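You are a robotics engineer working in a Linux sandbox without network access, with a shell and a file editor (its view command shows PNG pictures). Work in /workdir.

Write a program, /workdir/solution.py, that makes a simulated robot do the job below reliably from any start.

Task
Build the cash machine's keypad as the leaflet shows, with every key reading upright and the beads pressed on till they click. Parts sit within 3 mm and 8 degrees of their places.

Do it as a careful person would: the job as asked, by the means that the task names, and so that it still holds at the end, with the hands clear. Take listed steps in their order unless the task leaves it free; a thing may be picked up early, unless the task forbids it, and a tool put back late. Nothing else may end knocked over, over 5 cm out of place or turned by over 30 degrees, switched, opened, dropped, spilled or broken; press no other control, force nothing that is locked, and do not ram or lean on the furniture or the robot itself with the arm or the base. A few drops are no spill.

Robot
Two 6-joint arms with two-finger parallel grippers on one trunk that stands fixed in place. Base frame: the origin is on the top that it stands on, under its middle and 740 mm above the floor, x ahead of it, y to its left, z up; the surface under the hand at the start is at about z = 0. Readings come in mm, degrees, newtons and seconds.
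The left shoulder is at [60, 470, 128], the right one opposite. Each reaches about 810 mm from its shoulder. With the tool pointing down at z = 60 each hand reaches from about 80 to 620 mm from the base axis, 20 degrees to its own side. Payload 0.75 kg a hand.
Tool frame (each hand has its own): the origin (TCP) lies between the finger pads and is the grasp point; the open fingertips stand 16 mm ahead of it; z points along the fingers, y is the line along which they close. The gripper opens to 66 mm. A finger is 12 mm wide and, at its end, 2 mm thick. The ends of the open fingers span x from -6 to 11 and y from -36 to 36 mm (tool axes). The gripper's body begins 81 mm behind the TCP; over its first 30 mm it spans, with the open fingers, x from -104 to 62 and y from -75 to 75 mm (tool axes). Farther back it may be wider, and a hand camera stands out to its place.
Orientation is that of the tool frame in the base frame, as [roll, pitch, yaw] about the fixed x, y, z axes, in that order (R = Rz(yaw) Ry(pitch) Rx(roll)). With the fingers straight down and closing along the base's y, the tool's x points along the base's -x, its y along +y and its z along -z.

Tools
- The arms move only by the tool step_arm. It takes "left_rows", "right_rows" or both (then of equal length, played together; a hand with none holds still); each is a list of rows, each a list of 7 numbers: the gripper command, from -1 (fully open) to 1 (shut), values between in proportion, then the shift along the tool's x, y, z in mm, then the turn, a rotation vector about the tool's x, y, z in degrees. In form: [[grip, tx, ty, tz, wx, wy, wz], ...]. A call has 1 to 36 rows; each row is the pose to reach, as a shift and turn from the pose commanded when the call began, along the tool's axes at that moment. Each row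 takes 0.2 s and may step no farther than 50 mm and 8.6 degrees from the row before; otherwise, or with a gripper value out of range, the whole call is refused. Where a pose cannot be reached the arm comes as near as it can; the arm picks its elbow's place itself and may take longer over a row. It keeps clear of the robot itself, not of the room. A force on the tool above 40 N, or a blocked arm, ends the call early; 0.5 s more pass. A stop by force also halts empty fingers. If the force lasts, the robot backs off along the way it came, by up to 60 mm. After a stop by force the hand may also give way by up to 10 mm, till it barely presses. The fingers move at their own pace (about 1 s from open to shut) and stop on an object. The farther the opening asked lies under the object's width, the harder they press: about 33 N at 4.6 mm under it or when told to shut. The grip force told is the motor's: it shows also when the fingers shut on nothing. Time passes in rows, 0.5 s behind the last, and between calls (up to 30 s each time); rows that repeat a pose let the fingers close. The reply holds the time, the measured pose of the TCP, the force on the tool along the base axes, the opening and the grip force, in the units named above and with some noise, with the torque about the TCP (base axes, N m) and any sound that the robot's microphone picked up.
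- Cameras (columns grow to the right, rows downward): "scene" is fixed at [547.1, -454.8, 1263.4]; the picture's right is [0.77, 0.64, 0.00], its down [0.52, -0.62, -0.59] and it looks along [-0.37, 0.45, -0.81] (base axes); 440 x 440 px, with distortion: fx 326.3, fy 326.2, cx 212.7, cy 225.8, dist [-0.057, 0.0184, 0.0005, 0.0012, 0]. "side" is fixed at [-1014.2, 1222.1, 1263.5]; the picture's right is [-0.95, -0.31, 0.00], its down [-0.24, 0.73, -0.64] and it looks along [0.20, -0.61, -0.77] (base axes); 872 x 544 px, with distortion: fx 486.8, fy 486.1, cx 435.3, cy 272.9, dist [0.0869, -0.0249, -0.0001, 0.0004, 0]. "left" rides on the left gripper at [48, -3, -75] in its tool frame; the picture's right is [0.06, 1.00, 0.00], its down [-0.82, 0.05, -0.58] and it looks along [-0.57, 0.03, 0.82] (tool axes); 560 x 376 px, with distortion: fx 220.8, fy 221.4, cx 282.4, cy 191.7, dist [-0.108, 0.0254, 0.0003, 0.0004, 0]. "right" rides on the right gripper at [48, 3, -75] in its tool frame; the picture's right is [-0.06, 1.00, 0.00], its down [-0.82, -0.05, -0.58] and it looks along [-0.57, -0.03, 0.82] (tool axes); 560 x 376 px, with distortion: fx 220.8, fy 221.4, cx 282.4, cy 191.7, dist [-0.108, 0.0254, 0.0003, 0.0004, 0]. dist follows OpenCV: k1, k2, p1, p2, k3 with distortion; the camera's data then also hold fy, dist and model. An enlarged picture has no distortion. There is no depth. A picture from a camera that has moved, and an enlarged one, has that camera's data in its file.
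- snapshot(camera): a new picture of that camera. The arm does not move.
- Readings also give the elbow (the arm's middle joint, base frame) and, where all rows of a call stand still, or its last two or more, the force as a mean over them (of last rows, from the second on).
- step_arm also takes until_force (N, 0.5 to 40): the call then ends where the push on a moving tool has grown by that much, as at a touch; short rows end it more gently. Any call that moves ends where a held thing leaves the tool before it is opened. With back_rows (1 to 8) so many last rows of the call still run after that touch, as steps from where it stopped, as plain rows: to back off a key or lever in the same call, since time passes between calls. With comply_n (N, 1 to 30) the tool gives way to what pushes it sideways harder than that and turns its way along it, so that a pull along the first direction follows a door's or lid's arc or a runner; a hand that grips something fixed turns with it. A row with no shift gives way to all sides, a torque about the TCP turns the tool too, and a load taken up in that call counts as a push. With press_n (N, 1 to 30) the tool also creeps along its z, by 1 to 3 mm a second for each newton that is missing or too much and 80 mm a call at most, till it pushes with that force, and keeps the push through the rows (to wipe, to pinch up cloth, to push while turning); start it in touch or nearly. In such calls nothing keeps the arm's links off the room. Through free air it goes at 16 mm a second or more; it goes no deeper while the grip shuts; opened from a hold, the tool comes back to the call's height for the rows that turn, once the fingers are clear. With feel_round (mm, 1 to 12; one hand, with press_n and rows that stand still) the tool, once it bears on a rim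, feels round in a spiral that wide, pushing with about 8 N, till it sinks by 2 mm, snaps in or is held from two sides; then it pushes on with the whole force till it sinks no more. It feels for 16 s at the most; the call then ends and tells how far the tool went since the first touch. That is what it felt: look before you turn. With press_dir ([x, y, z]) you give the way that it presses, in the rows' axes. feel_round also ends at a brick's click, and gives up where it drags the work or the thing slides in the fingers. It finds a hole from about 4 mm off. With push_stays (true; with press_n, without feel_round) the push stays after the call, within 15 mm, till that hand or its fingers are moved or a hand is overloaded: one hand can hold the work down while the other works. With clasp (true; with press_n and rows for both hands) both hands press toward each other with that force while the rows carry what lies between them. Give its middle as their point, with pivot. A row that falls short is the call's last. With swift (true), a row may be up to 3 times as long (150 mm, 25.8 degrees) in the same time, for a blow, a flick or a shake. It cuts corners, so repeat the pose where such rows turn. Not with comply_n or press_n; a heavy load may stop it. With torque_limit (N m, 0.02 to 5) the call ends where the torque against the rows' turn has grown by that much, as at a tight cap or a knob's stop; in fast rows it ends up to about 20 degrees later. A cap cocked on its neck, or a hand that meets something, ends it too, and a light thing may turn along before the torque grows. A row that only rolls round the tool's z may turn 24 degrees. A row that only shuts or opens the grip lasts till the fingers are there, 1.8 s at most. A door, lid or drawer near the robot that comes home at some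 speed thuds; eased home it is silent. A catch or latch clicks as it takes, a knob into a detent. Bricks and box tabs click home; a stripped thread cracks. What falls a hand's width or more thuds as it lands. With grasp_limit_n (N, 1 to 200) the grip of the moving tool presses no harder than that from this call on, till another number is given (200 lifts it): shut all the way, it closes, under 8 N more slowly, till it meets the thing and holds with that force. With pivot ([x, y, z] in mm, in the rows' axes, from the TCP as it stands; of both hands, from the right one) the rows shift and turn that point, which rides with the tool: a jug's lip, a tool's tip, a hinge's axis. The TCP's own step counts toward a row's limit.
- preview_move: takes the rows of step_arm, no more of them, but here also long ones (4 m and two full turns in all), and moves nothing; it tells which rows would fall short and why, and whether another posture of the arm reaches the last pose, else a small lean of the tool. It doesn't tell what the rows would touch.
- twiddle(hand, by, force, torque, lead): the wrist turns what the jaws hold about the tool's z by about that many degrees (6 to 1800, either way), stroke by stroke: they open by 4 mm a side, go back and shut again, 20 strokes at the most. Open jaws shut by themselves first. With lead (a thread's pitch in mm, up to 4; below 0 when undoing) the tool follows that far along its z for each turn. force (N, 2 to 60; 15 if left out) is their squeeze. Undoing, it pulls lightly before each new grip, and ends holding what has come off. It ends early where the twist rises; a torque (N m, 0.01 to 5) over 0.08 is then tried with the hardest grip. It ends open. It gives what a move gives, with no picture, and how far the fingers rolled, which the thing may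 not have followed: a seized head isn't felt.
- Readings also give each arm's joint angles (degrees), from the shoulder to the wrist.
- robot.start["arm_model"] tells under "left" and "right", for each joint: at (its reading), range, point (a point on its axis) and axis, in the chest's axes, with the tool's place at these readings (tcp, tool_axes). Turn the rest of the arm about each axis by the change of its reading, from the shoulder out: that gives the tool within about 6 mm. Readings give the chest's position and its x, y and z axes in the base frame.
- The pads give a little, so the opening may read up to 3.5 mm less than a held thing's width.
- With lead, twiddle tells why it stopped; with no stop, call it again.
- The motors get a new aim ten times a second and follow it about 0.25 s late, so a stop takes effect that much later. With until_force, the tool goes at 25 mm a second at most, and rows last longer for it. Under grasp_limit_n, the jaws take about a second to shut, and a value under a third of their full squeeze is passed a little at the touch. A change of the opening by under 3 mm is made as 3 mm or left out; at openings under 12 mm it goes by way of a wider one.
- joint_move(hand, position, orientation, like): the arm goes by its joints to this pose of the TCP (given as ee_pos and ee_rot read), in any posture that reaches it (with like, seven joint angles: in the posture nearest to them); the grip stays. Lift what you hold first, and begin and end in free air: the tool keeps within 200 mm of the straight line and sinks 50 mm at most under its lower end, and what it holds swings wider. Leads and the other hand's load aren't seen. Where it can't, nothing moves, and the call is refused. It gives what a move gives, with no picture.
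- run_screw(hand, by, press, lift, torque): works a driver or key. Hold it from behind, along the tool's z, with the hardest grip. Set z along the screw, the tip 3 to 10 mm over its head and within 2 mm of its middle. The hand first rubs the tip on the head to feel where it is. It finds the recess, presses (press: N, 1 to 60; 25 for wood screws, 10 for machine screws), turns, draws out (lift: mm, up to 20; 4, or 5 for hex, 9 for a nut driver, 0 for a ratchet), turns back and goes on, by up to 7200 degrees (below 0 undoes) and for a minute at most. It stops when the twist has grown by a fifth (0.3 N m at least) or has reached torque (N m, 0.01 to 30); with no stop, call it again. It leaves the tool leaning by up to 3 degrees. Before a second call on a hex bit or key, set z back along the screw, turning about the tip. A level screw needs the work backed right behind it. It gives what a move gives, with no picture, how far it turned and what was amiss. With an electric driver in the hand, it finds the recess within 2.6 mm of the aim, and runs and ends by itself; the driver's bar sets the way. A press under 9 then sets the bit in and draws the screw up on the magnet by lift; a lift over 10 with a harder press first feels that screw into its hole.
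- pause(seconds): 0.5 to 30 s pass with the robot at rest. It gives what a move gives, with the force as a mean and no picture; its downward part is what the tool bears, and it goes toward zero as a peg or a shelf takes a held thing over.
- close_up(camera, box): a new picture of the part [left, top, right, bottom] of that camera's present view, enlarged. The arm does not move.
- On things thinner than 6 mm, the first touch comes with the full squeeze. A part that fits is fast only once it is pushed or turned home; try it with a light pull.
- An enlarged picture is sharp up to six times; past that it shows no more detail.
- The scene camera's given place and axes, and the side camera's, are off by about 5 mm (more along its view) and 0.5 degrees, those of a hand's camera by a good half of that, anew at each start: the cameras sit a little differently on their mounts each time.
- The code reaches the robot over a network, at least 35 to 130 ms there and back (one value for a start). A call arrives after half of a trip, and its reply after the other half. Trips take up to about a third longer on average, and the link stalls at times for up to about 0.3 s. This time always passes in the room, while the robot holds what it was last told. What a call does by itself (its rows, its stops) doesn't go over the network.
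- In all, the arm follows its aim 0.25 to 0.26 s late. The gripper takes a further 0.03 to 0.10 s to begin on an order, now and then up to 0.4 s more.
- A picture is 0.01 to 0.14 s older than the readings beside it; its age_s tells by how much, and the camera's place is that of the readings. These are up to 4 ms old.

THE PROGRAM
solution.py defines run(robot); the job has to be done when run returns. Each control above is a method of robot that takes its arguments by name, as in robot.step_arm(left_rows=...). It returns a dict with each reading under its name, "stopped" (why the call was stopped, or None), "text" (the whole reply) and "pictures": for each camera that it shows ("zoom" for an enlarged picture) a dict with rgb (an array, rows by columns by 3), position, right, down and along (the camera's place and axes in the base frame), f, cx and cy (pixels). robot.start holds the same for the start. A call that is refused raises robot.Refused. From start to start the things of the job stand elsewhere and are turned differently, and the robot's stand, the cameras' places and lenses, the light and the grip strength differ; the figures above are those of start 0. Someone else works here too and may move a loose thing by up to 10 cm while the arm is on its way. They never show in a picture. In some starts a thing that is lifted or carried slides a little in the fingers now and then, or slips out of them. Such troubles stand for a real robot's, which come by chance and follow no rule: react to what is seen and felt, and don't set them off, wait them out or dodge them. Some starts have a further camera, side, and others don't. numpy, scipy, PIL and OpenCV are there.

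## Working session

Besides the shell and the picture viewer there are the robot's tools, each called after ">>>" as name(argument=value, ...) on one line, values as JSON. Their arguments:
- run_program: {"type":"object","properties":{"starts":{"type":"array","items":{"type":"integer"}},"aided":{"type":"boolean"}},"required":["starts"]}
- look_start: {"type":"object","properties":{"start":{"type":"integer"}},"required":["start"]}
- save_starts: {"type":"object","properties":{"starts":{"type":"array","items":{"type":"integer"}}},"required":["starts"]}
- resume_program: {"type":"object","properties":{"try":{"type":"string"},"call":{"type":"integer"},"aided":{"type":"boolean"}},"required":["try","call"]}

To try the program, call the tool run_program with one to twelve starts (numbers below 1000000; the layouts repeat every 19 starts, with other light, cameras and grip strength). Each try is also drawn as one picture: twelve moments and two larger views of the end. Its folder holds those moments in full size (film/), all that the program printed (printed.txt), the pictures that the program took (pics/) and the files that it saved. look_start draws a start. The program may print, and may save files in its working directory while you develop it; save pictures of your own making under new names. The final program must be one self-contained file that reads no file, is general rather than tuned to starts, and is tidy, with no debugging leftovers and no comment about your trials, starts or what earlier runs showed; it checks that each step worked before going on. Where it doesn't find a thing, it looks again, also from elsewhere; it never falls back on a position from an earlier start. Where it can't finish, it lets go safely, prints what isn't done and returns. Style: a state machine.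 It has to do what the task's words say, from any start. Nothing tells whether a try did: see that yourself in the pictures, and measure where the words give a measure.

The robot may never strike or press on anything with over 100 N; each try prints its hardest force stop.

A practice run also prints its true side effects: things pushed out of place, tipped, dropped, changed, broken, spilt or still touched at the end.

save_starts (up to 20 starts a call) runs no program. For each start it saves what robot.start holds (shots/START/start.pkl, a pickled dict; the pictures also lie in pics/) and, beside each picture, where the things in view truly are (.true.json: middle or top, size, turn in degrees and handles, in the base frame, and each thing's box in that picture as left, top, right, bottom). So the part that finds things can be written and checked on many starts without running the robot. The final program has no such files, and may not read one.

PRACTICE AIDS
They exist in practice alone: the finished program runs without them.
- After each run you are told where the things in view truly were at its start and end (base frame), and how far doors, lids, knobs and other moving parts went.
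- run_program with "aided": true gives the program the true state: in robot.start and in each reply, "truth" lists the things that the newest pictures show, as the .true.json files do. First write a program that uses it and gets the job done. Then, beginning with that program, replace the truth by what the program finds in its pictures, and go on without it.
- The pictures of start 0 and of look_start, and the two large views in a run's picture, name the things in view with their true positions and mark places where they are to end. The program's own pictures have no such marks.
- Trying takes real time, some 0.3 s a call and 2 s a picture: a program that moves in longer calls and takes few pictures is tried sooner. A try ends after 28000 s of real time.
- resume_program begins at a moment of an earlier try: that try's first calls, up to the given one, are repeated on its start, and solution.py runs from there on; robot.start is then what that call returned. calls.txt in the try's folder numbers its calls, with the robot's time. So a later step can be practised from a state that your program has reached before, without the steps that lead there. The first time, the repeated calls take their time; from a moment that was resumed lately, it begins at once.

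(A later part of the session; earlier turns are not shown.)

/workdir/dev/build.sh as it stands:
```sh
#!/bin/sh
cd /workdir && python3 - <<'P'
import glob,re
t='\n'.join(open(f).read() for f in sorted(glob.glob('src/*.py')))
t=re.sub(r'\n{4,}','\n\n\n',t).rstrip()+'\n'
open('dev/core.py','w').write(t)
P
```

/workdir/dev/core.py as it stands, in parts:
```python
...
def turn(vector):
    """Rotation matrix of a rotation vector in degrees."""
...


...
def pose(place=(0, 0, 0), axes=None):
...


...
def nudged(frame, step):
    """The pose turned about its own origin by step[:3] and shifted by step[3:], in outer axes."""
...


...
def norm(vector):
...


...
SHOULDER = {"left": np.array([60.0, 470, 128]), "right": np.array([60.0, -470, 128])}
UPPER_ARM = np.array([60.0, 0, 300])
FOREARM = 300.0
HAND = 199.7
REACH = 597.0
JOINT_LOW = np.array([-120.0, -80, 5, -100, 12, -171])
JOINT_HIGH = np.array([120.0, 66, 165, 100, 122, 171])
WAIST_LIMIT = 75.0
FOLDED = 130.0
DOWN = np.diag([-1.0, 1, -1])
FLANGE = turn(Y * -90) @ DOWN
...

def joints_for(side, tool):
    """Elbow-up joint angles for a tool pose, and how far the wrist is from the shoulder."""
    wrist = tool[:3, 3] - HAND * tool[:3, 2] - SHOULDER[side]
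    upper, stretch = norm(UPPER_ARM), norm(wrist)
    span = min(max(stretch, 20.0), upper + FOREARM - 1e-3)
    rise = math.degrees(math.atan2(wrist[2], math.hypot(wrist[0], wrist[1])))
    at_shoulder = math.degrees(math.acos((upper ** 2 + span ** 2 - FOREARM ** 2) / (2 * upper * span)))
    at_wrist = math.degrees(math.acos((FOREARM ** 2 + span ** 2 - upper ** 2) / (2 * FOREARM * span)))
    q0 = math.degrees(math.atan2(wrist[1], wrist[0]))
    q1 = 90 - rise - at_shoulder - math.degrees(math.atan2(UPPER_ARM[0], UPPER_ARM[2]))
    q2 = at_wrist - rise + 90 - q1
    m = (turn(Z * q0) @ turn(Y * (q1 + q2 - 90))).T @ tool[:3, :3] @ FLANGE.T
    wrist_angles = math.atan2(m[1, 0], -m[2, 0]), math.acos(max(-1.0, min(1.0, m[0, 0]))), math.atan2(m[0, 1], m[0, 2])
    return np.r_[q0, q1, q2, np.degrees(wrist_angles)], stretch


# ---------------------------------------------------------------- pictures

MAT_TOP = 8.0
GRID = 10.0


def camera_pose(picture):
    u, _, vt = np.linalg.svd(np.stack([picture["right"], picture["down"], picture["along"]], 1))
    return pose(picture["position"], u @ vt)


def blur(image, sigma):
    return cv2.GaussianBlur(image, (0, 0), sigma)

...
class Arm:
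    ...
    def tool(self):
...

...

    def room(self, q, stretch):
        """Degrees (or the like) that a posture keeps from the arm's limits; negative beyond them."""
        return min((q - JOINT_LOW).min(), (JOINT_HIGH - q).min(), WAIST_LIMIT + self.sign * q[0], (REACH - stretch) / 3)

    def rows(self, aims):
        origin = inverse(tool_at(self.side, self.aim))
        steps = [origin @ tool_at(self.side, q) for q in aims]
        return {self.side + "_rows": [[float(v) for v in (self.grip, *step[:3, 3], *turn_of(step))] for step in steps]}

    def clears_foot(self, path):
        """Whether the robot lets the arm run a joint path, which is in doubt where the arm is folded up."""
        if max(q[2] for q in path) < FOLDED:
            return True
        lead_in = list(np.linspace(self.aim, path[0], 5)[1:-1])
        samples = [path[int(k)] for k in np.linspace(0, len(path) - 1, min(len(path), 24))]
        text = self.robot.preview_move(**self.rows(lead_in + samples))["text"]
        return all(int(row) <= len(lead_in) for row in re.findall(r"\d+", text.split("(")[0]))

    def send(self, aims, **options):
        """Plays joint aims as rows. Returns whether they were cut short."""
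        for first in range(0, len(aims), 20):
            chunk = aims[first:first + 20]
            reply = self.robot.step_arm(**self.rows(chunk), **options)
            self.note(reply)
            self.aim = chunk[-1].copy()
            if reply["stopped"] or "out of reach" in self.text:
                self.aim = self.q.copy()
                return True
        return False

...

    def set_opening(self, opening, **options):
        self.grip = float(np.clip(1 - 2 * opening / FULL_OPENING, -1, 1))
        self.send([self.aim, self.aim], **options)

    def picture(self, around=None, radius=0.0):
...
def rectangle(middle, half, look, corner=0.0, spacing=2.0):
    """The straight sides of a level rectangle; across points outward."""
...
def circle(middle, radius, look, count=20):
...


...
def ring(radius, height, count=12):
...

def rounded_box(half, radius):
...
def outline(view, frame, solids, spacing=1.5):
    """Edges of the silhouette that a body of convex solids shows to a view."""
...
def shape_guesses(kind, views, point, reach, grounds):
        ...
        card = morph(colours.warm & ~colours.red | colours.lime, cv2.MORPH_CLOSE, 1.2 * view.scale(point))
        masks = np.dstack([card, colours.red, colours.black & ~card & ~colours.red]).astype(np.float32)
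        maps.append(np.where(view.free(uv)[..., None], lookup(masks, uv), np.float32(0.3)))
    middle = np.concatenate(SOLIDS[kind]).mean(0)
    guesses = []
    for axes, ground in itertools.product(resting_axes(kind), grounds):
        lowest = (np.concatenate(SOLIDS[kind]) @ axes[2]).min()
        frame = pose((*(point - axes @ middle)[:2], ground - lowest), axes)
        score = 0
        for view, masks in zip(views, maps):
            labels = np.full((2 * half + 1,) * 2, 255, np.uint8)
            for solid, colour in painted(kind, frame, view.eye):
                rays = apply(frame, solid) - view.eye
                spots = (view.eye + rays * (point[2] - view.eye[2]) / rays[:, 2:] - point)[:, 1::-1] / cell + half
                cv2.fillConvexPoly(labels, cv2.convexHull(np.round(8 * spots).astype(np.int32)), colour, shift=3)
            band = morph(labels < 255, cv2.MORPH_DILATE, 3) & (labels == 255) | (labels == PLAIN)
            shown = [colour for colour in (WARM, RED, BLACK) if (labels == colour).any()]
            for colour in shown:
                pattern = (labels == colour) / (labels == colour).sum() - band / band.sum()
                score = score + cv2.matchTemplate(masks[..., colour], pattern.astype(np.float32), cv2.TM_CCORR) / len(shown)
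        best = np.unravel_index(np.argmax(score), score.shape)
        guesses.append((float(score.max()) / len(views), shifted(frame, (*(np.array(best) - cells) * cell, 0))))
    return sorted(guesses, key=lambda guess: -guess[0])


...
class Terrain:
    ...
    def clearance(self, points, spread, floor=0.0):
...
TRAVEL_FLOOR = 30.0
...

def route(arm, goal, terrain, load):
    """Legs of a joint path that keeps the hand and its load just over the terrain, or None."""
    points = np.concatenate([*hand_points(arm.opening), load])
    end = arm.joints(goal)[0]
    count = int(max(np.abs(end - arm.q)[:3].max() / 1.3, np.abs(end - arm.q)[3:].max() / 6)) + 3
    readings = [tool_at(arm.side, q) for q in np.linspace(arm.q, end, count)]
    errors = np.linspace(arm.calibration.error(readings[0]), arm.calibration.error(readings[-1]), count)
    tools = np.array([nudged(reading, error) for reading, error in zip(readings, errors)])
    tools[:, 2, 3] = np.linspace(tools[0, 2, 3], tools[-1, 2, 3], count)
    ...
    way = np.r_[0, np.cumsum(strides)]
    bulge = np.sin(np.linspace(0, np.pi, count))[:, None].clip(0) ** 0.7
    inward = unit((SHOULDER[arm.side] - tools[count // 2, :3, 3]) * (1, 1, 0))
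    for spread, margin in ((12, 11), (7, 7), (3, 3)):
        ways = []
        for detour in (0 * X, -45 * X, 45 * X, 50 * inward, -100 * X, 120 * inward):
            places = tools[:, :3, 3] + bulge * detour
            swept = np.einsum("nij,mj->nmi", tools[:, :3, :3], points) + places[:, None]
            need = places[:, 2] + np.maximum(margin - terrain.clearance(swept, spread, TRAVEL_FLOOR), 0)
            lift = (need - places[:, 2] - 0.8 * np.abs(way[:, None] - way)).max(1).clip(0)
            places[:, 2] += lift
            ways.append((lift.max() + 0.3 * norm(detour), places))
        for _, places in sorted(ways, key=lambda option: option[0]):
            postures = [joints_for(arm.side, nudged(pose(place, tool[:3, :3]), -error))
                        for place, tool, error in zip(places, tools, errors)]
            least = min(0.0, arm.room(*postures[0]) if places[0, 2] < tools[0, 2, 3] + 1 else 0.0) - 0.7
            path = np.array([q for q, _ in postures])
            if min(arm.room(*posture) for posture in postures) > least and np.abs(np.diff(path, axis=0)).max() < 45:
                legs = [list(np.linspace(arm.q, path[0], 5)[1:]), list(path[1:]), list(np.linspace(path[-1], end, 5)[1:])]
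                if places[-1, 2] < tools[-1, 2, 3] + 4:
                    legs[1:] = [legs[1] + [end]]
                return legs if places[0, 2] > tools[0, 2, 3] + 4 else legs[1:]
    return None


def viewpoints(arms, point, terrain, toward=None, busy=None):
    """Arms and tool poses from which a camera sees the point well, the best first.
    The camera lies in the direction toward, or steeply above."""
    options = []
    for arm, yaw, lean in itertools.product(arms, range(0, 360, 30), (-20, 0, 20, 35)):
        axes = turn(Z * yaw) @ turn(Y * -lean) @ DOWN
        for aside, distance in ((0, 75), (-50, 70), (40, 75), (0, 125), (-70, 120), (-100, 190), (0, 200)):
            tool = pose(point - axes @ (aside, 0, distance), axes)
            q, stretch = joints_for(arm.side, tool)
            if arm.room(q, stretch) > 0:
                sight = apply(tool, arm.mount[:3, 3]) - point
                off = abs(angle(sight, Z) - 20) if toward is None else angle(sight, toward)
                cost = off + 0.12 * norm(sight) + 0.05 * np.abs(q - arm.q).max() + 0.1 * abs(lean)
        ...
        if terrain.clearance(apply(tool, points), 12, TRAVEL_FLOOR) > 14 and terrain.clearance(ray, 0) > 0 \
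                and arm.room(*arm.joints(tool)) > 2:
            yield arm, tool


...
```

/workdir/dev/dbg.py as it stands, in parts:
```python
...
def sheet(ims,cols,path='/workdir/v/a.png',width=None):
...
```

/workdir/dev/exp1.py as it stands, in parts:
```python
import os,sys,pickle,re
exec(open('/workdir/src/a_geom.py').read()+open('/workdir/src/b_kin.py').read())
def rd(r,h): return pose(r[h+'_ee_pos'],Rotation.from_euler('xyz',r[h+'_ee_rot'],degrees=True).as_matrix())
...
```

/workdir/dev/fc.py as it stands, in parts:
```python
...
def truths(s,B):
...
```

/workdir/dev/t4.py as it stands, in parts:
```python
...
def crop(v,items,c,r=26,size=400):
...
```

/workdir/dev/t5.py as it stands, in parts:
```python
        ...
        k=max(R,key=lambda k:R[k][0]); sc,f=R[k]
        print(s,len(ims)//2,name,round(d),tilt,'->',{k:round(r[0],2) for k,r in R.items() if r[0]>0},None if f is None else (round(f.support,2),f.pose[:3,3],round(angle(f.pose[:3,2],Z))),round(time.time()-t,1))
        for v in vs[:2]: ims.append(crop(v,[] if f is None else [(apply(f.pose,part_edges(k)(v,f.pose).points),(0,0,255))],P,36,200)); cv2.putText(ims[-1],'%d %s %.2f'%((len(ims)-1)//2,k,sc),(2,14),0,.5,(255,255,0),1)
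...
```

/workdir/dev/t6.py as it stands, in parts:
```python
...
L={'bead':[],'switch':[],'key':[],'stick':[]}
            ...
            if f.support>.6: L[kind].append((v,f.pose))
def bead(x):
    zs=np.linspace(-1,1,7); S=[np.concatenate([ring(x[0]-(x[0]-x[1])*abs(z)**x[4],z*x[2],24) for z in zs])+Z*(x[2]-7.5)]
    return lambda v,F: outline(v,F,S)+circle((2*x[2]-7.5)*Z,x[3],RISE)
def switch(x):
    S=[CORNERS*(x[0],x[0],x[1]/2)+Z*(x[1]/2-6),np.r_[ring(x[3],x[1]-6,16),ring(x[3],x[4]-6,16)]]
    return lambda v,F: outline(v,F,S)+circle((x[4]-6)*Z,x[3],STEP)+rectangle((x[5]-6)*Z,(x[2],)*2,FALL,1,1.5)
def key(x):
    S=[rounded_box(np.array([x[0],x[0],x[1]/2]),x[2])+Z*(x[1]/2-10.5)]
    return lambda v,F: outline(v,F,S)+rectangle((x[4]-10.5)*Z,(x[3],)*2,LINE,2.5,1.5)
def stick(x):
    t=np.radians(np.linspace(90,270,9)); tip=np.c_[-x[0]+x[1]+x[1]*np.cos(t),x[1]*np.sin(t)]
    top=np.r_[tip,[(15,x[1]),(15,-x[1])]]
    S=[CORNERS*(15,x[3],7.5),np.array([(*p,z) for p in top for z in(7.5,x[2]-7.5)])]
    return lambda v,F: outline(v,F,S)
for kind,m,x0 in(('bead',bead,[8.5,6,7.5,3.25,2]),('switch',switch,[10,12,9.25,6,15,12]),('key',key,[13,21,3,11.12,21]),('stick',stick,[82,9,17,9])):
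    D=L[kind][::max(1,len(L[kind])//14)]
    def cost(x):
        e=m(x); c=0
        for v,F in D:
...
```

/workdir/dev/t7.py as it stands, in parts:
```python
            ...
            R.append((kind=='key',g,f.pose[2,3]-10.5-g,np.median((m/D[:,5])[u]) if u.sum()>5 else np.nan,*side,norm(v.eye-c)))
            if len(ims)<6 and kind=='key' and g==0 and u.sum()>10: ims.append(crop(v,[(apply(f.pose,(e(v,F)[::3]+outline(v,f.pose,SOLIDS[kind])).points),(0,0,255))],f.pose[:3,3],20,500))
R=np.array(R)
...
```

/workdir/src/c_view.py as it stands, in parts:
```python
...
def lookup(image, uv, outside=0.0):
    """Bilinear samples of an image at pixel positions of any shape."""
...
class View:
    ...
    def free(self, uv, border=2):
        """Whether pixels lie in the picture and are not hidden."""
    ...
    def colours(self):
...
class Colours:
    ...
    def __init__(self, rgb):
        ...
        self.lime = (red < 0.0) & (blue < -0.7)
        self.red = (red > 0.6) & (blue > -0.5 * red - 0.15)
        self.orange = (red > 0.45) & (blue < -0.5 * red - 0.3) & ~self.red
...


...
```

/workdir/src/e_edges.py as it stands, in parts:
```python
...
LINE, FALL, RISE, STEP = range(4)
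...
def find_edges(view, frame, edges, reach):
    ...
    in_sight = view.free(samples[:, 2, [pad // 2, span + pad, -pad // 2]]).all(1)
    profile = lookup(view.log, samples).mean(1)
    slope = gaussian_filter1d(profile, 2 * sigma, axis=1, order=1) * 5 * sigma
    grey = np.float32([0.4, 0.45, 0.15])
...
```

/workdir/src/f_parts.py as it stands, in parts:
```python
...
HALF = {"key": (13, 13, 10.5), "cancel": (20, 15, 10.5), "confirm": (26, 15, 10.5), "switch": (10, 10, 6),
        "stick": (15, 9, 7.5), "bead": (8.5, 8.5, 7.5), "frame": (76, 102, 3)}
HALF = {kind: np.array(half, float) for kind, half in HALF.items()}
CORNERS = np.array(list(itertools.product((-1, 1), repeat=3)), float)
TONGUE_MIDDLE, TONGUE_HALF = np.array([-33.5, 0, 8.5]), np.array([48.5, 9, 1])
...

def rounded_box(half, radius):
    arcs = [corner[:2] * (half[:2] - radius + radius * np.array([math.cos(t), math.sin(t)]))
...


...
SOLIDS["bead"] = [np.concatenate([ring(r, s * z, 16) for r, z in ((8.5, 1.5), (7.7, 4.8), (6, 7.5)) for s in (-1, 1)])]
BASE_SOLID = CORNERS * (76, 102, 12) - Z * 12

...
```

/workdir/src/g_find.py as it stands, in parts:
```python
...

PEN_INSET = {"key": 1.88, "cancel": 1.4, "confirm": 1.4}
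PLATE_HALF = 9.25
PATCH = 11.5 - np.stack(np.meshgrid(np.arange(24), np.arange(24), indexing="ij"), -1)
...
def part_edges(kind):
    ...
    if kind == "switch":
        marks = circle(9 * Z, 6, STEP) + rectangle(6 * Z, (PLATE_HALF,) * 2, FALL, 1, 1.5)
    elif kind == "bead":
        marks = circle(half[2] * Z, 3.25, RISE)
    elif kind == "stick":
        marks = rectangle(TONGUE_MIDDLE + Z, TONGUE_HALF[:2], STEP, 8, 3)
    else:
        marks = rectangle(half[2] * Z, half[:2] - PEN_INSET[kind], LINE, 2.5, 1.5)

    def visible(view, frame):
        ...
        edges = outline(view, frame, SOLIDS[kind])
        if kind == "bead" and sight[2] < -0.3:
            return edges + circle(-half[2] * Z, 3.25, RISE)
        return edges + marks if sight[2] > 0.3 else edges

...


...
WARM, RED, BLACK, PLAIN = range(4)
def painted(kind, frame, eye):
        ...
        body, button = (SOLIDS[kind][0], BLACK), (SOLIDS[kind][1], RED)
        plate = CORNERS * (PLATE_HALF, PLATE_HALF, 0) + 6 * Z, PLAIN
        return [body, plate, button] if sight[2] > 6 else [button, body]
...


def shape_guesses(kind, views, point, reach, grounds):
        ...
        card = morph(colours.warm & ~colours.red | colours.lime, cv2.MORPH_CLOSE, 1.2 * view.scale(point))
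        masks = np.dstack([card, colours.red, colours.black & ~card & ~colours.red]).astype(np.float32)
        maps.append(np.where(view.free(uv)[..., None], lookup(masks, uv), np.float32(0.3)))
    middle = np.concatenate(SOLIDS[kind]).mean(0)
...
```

View /workdir/v/a.png

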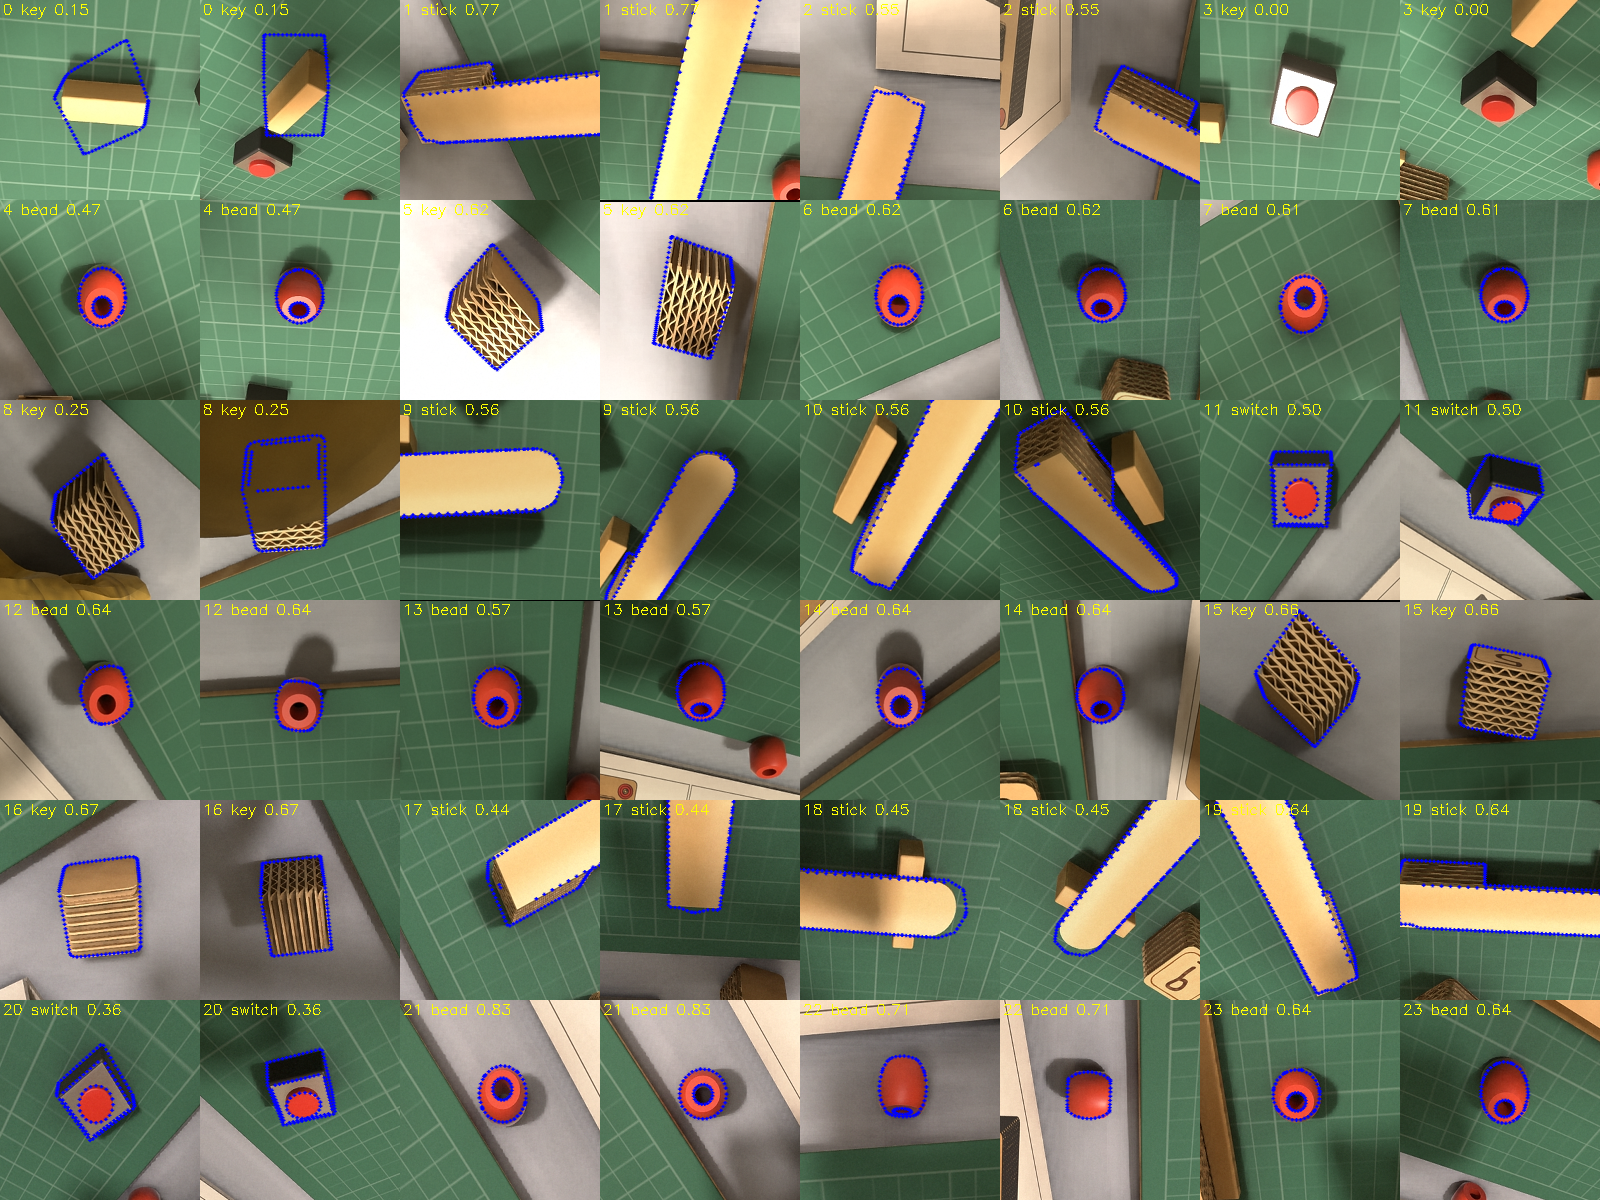

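```bash
cd /workdir/dev; sed -i 's/(apply(f.pose,(e(v,F)\[::3\]+outline/(apply(f.pose,(e(v,F)[::3]+outline/' t7.py; python3 t7.py 2>&1 | tail -5
```

```text
    o=outline(v,f.pose,SOLIDS[kind]); o=o[o.points[:,2]<-10.4]; D,m,fo,_=find_edges(v,f.pose,o,1.5); u=fo&(np.abs(D[:,5])>.3)
                                                                         ~~~~~~~~~~^^^^^^^^^^^^^^^^
  File "/workdir/dev/core.py", line 668, in find_edges
    span = int(2 * max(reach * typical, 2.0))
ValueError: cannot convert float NaN to integer
```

```bash
cd /workdir/dev; sed -i 's/o=o\[o.points\[:,2\]<-10.4\]; /o=o[(o.points[:,2]<-10.4)|(np.arange(len(o.points))==0)]; /' t7.py; python3 t7.py 2>&1 | tail -5
```

```text
  var = nanvar(a, axis=axis, dtype=dtype, out=out, ddof=ddof,
1 0 21 [  1.08   2.31   0.09   0.09   0.1    0.12 151.61] [ 0.45  0.57  0.07  0.06  0.06  0.04 30.28]
1 8 68 [  1.64   1.79   0.01   0.     0.01   0.04 156.26] [0.52 0.61 0.09 0.1  0.1  0.1  6.03]
0 0 0 [nan nan nan nan nan nan nan] [nan nan nan nan nan nan nan]
0 8 16 [  1.21   0.89  -0.07   0.04  -0.     0.01 157.44] [ 1.89  1.08  0.15  0.33  0.14  0.22 17.43]
```

View /workdir/v/a.png

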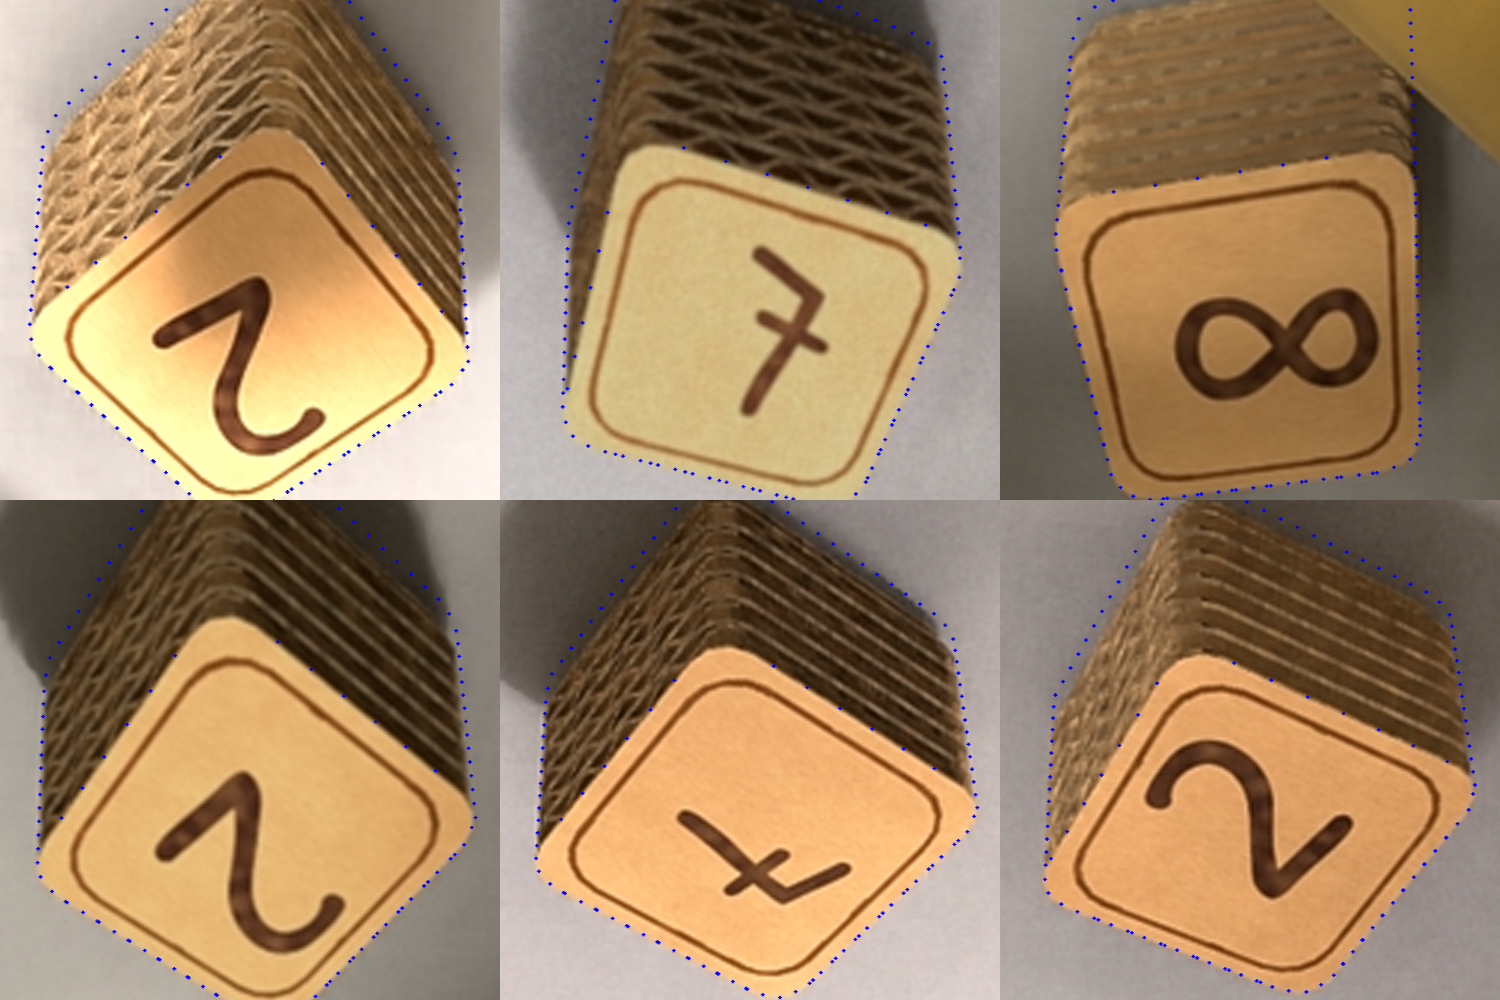

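```bash
cd /workdir/dev; python3 - <<'P'
s=open('t6.py').read()
a=s.index('def bead'); b=s.index("    D=L[kind]")
s=s[:a]+'''def bead(x):
    S=[np.concatenate([ring(r,z,24) for r,z in((x[0],0),(x[1],3),(x[1],-3),(x[2],5.5),(x[2],-5.5),(x[3],7.5),(x[4],-7.5))])]
    return lambda v,F: outline(v,F,S)+circle(7.5*Z,x[5],RISE)
def cham(half,r,c,h):
    a=rounded_box(half,r); a[:,2]=np.maximum(a[:,2],h-half[2]); b=rounded_box(half-(c,c,0),max(r-c,0)); return np.r_[a,b[b[:,2]<0]]
def switch(x):
    S=[cham(np.array([x[0],x[0],6]),0,x[1],x[2]),np.r_[ring(6,6,16),ring(6,x[4],16)]]
    return lambda v,F: outline(v,F,S)+circle(x[4]*Z,6,STEP)+rectangle(x[5]*Z,(x[3],)*2,FALL,1,1.5)
def key(x):
    S=[cham(np.array([x[0],x[0],10.5]),3,x[1],x[2])]
    return lambda v,F: outline(v,F,S)+rectangle(10.5*Z,(x[3],)*2,LINE,2.5,1.5)
def stick(x):
    t=np.radians(np.linspace(90,270,9)); tip=np.c_[-82+9+9*np.cos(t),9*np.sin(t)]
    top=np.r_[tip,[(15,9),(15,-9)]]
    S=[cham(np.array([15,9,7.5]),0,x[0],x[1]),np.array([(*p,z) for p in top for z in(7.5,9.5)])]
    return lambda v,F: outline(v,F,S)
for kind,m,x0 in(('bead',bead,[8.5,8.2,7.4,6,6,3.25]),('switch',switch,[10,.6,2,9.25,9,6]),('key',key,[13,.8,2.5,11.2]),('stick',stick,[.3,2])):
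'''+s[b:]
open('t6.py','w').write(s)
P
time python3 t6.py
```

```text
bead 23 0.32928134178425994 [7.98 8.43 8.33 5.89 5.38 3.2 ] 0.21300017554030895
switch 11 0.2990840786304153 [9.81 0.93 1.04 9.07 8.87 6.74] 0.13922157515705813
key 15 0.1699196779356521 [13.12  0.83  2.48 11.25] 0.11068208736963475
stick 18 0.13220781210499802 [-0.09  2.23] 0.08832065045688764
real	0m50.961s
user	0m50.496s
sys	0m0.648s
```

```bash
cd /workdir/dev; cat > t8.py <<'P'
from t4 import *
ims=[]
for s,want in ((22,'bead'),(20,'bead'),(21,'switch'),(29,'switch')):
    B,data=ld(s); T=truths(s,B)
    for P,vs in data:
        name,c,yaw,tilt=min(T,key=lambda t:norm(t[1]-P))
        if name!=want or norm(c-P)>15 or (want=='bead' and tilt<60): continue
        for v in vs: ims.append(crop(v,[],c,17,330))
sheet(ims,4)
P
python3 t8.py
```

```text
(no output)
```

View /workdir/v/a.png

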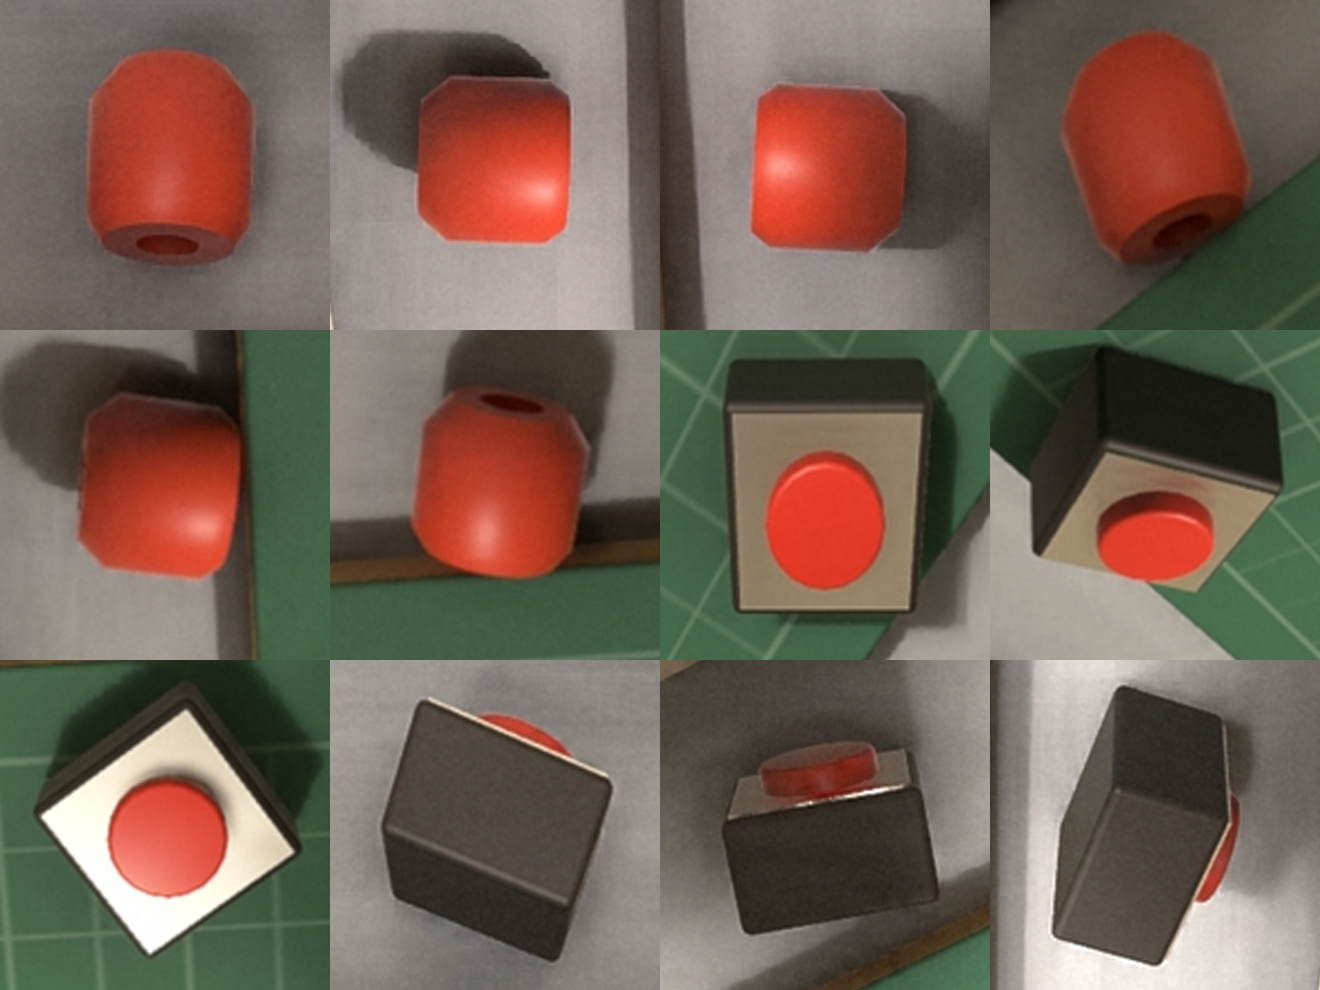

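```bash
cd /workdir; python3 - <<'P'
s=open('src/e_edges.py').read()
s=s.replace('''    profile = lookup(view.log, samples).mean(1)
''','''    profile = lookup(view.rgb, samples).mean(1)
    profile /= profile.mean(1, keepdims=True) + 6
''')
open('src/e_edges.py','w').write(s)
s=open('src/f_parts.py').read()
a=s.index('def rounded_box'); b=s.index('BASE_SOLID =')
s=s[:a]+'''def rounded(half, radius, height):
    """A level rectangle with rounded corners."""
    return np.array([(*(corner[:2] * (half[:2] - radius + radius * np.array([math.cos(t), math.sin(t)]))), height)
                     for corner in CORNERS[::2] for t in np.radians([0, 45, 90])])


def block(half, radius, chamfer, rise):
    """A block with rounded corners whose lower edges are taken off."""
    return np.concatenate([rounded(half, radius, half[2]), rounded(half, radius, rise - half[2]),
                           rounded(half - chamfer, max(radius - chamfer, 0.1), -half[2])])


SOLIDS = {kind: [block(HALF[kind], 3.0, 0.8, 2.5)] for kind in ("key", "cancel", "confirm")}
SOLIDS["frame"] = [block(HALF["frame"], 3.0, 0.0, 1.0)]
SOLIDS["switch"] = [block(HALF["switch"], 0.8, 0.7, 0.8), np.r_[ring(6, 6), ring(6, 9)]]
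SOLIDS["stick"] = [CORNERS * HALF["stick"], TONGUE_MIDDLE + np.concatenate(
    [rounded(TONGUE_HALF, radius, height)[part] for radius, part in ((8.9, np.s_[:6]), (0.1, np.s_[6:])) for height in (-1, 1)])]
SOLIDS["bead"] = [np.concatenate([ring(r, sign * z, 20) for r, z in ((8.5, 4.8), (6.1, 7.5)) for sign in (-1, 1)])]
'''+s[b:]
open('src/f_parts.py','w').write(s)
s=open('src/g_find.py').read()
s=s.replace('"key": 1.88','"key": 1.75').replace('PLATE_HALF = 9.25','PLATE_HALF, PLATE_TOP = 9.1, 6.5')
s=s.replace("rectangle(6 * Z, (PLATE_HALF,) * 2, FALL, 1, 1.5)","rectangle(PLATE_TOP * Z, (PLATE_HALF,) * 2, FALL, 1, 1.5)")
s=s.replace("+ 6 * Z, PLAIN","+ PLATE_TOP * Z, PLAIN")
s=s.replace('''    elif kind == "bead":
        marks = circle(half[2] * Z, 3.25, RISE)
''','')
s=s.replace('''    else:
        marks = rectangle(half[2] * Z, half[:2] - PEN''','''    elif kind in PEN_INSET:
        marks = rectangle(half[2] * Z, half[:2] - PEN''')
s=s.replace('''        if kind == "bead" and sight[2] < -0.3:
            return edges + circle(-half[2] * Z, 3.25, RISE)
''','''        if kind == "bead":
            return edges + circle(math.copysign(half[2], sight[2]) * Z, BORE, RISE)
''')
s=s.replace('PLATE_HALF, PLATE_TOP = 9.1, 6.5','PLATE_HALF, PLATE_TOP = 9.1, 6.5\nBORE = 3.2')
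s=s.replace('''        masks = np.dstack([card, colours.red, colours.black & ~card & ~colours.red]).astype(np.float32)
''','''        usual = np.percentile(lookup(colours.light, uv)[view.free(uv)], 65) if view.free(uv).any() else 0
        dark = (colours.light < usual * np.where(colours.mat, 0.38, 0.68)) & ~card & ~colours.red
        masks = np.dstack([card, colours.red, dark]).astype(np.float32)
''')
open('src/g_find.py','w').write(s)
s=open('src/c_view.py').read()
s=s.replace("self.red = (red > 0.6) & (blue > -0.5 * red - 0.15)","self.red = (red > 0.42) & (blue > np.maximum(-0.5 * red - 0.15, 0.25 - 1.1 * red))")
open('src/c_view.py','w').write(s)
P
sh dev/build.sh; cd dev; python3 t7.py 2>/dev/null; sed -i 's/round(r\[0\],2)/float(round(r[0],2))/; s/(round(f.support,2),f.pose\[:3,3\],/(float(round(f.support,2)),f.pose[:3,3].round().tolist(),/' t5.py; python3 t5.py 19 24 29 21 | grep -v "stick [0-9]* 0 "
```

```text
1 0 21 [  0.76   0.53  -0.03  -0.02  -0.01   0.   151.61] [ 0.42  0.14  0.04  0.04  0.05  0.03 30.28]
1 8 68 [  0.85   0.27  -0.06  -0.06  -0.04  -0.04 156.26] [0.22 0.17 0.04 0.04 0.04 0.04 6.03]
0 0 0 [nan nan nan nan nan nan nan] [nan nan nan nan nan nan nan]
0 8 17 [  0.77   0.21   0.07   0.04   0.1    0.1  157.35] [ 0.35  0.28  0.11  0.12  0.08  0.06 17.27]
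19 0 switch 47 0 -> {'key': 0.15} (0.33, [328.0, 266.0, 12.0], 92) 1.9
19 1 stick 15 18 -> {'key': 0.16, 'cancel': 0.17, 'stick': 0.78} (0.96, [459.0, 246.0, 12.0], 18) 2.5
19 2 stick 51 18 -> {'key': 0.25, 'cancel': 0.16, 'stick': 0.6} (0.98, [459.0, 246.0, 12.0], 18) 2.2
19 3 switch 2 0 -> {'switch': 0.5} (0.89, [339.0, 221.0, 14.0], 0) 1.7
19 4 bead 2 0 -> {'bead': 0.68, 'switch': 0.16} (0.95, [410.0, 206.0, 15.0], 0) 1.8
19 5 6 4 90 -> {'key': 0.69, 'cancel': 0.27, 'stick': 0.2} (0.83, [145.0, 143.0, 13.0], 90) 2.1
19 6 bead 2 0 -> {'bead': 0.74, 'switch': 0.22} (0.93, [414.0, 1.0, 15.0], 0) 1.9
19 7 bead 72 0 -> {'bead': 0.69, 'switch': 0.21} (0.89, [407.0, -71.0, 16.0], 1) 1.9
24 8 3 43 0 -> {'key': 0.22} (0.54, [334.0, 167.0, 16.0], 92) 1.7
24 9 stick 24 90 -> {'stick': 0.6} (0.96, [470.0, 103.0, 10.0], 89) 1.6
24 10 cancel 3 0 -> {} None 1.4
24 11 stick 31 90 -> {'key': 0.24, 'cancel': 0.2, 'stick': 0.5} (0.83, [470.0, 103.0, 10.0], 88) 2.1
24 12 bead 109 0 -> {'bead': 0.81, 'switch': 0.17} (0.91, [466.0, 21.0, 8.0], 91) 1.7
24 13 bead 3 0 -> {'bead': 0.72, 'switch': 0.25} (0.84, [460.0, -87.0, 7.0], 2) 1.7
24 14 switch 2 0 -> {'bead': 0.21, 'switch': 0.64} (0.94, [387.0, -130.0, 14.0], 2) 1.7
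24 15 bead 2 0 -> {'bead': 0.73, 'switch': 0.21, 'stick': 0.3} (0.93, [393.0, -183.0, 15.0], 1) 1.8
24 5 23 [['5'], [], ['5']] []
24 confirm 0 [['confirm'], ['confirm'], []] []
24 16 confirm 28 0 -> {'key': 0.35, 'cancel': 0.43, 'stick': 0.32} (0.76, [185.0, -407.0, 17.0], 88) 1.1Traceback (most recent call last):
  File "/workdir/dev/t5.py", line 12, in <module>
    t=time.time(); R={k:fit_shape(k,vs[:2],P,40 if k=='stick' else 16,(0,8)) for k in('key','cancel','bead','switch','stick')}
                        ~~~~~~~~~^^^^^^^^^^^^^^^^^^^^^^^^^^^^^^^^^^^^^^^^^^^
  File "/workdir/dev/core.py", line 1063, in fit_shape
    for score, frame in shape_guesses(kind, views, point, reach, grounds)[:12]:
                        ~~~~~~~~~~~~~^^^^^^^^^^^^^^^^^^^^^^^^^^^^^^^^^^^^
  File "/workdir/dev/core.py", line 1055, in shape_guesses
    best = np.unravel_index(np.argmax(score), score.shape)
                                              ^^^^^^^^^^^
AttributeError: 'int' object has no attribute 'shape'
```

```bash
cd /workdir; python3 - <<'P'
s=open('src/g_find.py').read()
s=s.replace("        score = 0\n        for view, masks","        score = np.zeros((2 * cells + 1,) * 2)\n        for view, masks")
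s=s.replace("score = score + cv2.matchTemplate","score += cv2.matchTemplate")
open('src/g_find.py','w').write(s)

s=open('src/b_kin.py').read()
a=s.index('def joints_for')
s=s[:a]+'''def joints_for(side, tool):
    """Elbow-up joint angles for a tool pose (or an array of them), and how far the wrist is from the shoulder."""
    x, y, z = np.moveaxis(tool[..., :3, 3] - HAND * tool[..., :3, 2] - SHOULDER[side], -1, 0)
    upper, stretch = norm(UPPER_ARM), np.sqrt(x * x + y * y + z * z)
    span = np.clip(stretch, 20.0, upper + FOREARM - 1e-3)
    waist, rise = np.arctan2(y, x), np.arctan2(z, np.hypot(x, y))
    at_shoulder = np.arccos((upper ** 2 + span ** 2 - FOREARM ** 2) / (2 * upper * span))
    pitch = np.arccos((FOREARM ** 2 + span ** 2 - upper ** 2) / (2 * FOREARM * span)) - rise
    shoulder = np.pi / 2 - rise - at_shoulder - math.atan2(UPPER_ARM[0], UPPER_ARM[2])
    rows = np.moveaxis(tool[..., :3, :3] @ FLANGE.T, (-2, -1), (0, 1))
    outward, across = np.cos(waist) * rows[0] + np.sin(waist) * rows[1], np.cos(waist) * rows[1] - np.sin(waist) * rows[0]
    along, up = np.cos(pitch) * outward - np.sin(pitch) * rows[2], np.sin(pitch) * outward + np.cos(pitch) * rows[2]
    angles = (waist, shoulder, pitch + np.pi / 2 - shoulder,
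              np.arctan2(across[0], -up[0]), np.arccos(np.clip(along[0], -1, 1)), np.arctan2(along[1], along[2]))
    return np.degrees(np.stack(angles, -1)), stretch


def room(side, q, stretch):
    """Degrees (or the like) that postures keep from the arm's limits; negative beyond them."""
    joints = np.minimum(q - JOINT_LOW, JOINT_HIGH - q).min(-1)
    waist = WAIST_LIMIT + np.sign(SHOULDER[side][1]) * q[..., 0]
    return np.minimum(np.minimum(joints, waist), (REACH - stretch) / 3)


def foot_room(side, tool):
    """Roughly how far hands keep from the zone that the robot guards round the arm's own foot."""
    foot = np.einsum("...ij,...i->...j", tool[..., :3, :3], (*SHOULDER[side][:2], 27) - tool[..., :3, 3])
    return (np.linalg.norm(foot[..., None, :] - FOOT_GUARD[:, :3], axis=-1) - FOOT_GUARD[:, 3]).min(-1)
'''
s=s.replace("FOLDED = 130.0\n","FOOT_GUARD = np.array([(0.0, 0, 2, 124), (-76, 0, -141, 152), (0, 34, -51, 153), (0, -34, -51, 153)])\n")
open('src/b_kin.py','w').write(s)

s=open('src/d_arm.py').read()
a=s.index('    def room(self'); b=s.index('    def rows(self')
s=s[:a]+'''    def room(self, tool):
        return room(self.side, *self.joints(tool))

'''+s[b:]
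a=s.index('    def clears_foot'); b=s.index('    def send(self')
s=s[:a]+'''    def clears_foot(self, tools):
        """Whether the robot lets the hand take these poses; it is asked if they lie near the arm's foot."""
        if foot_room(self.side, np.array(tools)).min() > 25:
            return True
        path = [self.joints(tool)[0] for tool in tools]
        lead_in = list(np.linspace(self.aim, path[0], 5)[1:-1])
        text = self.robot.preview_move(**self.rows(lead_in + path))["text"]
        return all(int(row) <= len(lead_in) for row in re.findall(r"\\d+", text.split("(")[0]))

'''+s[b:]
s=s.replace("-1, 1))\n        self.send([self.aim, self.aim], **options)","-1, 1))\n        self.send([self.aim, self.aim])")
s=s.replace("def set_opening(self, opening, **options)","def set_opening(self, opening)")
open('src/d_arm.py','w').write(s)

s=open('src/i_plan.py').read()
a=s.index('            postures = [joints_for'); b=s.index('                legs = [list')
s=s[:a]+'''            readings = np.array([nudged(pose(place, tool[:3, :3]), -error) for place, tool, error in zip(places, tools, errors)])
            path, stretch = joints_for(arm.side, readings)
            rooms, guards = room(arm.side, path, stretch), foot_room(arm.side, readings)
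            least = min(0.0, rooms[0] if places[0, 2] < tools[0, 2, 3] + 1 else 0.0) - 0.7
            if rooms.min() > least and guards.min() > min(20, *foot_room(arm.side, tools[[0, -1]])) - 6 \\
                    and np.abs(np.diff(path, axis=0)).max() < 45:
'''+s[b:]
s=s.replace("            if arm.room(q, stretch) > 0:","            if room(arm.side, q, stretch) > 0 and foot_room(arm.side, tool) > 25:")
s=s.replace("arm.room(*arm.joints(tool)) > 2","arm.room(tool) > 2")
s=s.replace("def route(arm, goal, terrain, load):","def route(arm, goal, terrain, load, floor):").replace("terrain.clearance(swept, spread, TRAVEL_FLOOR)","terrain.clearance(swept, spread, floor)")
open('src/i_plan.py','w').write(s)
P
cd dev; cp core.py old.py; sh build.sh; python3 - <<'P'
import core,old,numpy as np,time
rng=np.random.default_rng(0); T=np.array([core.pose(rng.uniform((100,-400,0),(500,400,200)),core.turn(rng.normal(size=3)*30)@core.DOWN) for _ in range(50)])
print(max(np.abs(core.joints_for('left',T)[0][i]-old.joints_for('left',t)[0]).max() for i,t in enumerate(T)), core.joints_for('left',T[0]), core.foot_room('left',T)[:3], core.foot_room('left',T[0]))
t=time.time(); [core.joints_for('left',T[0]) for _ in range(1000)]; print(time.time()-t)
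P
rm old.py; grep -v "^$" ../runs/015_start2/log.txt | head -8 | cut -c1-400; tail -3 ../runs/012_start19/calls.txt | cut -c1-300
```

```text
3.197442310920451e-14 (array([-70.22919601,  72.82839713,  11.51812893,  16.37625154,
        94.51639482, -79.68993947]), np.float64(715.7676254929595)) [530.23042214 214.48793991 737.77950254] 530.2304221394984
0.042449951171875
every row is in reach
every row is in reach
every row is in reach
right hand would fall short: row 23, 24, 25, 26, 27, 28, 29, 30, 31, 32, 33, 34 (row 23: the arm would meet the robot's body; short by 4.0 mm and 0.0 degrees; no clear posture reaches the last pose from here)
right hand would fall short: row 20, 21, 22, 23, 24, 25, 26, 27, 28, 29, 30 (row 20: the arm would meet the robot's body; short by 8.0 mm and 0.0 degrees; no clear posture reaches the last pose from here)
right hand would fall short: row 27, 28, 29, 30, 31, 32, 33, 34 (row 27: the arm would meet the robot's body; short by 8.0 mm and 0.0 degrees; no clear posture reaches the last pose from here)
every row is in reach
right hand would fall short: row 19, 20, 21 (row 19: the arm would meet the robot's body; short by 3.0 mm and 0.0 degrees; no clear posture reaches the last pose from here; it does with the tool turned by [-15.0, 25.0, 4.0] degrees about the base axes)
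245 396.4 s step_arm
246 396.4 s snapshot
247 396.6 s close_up
```

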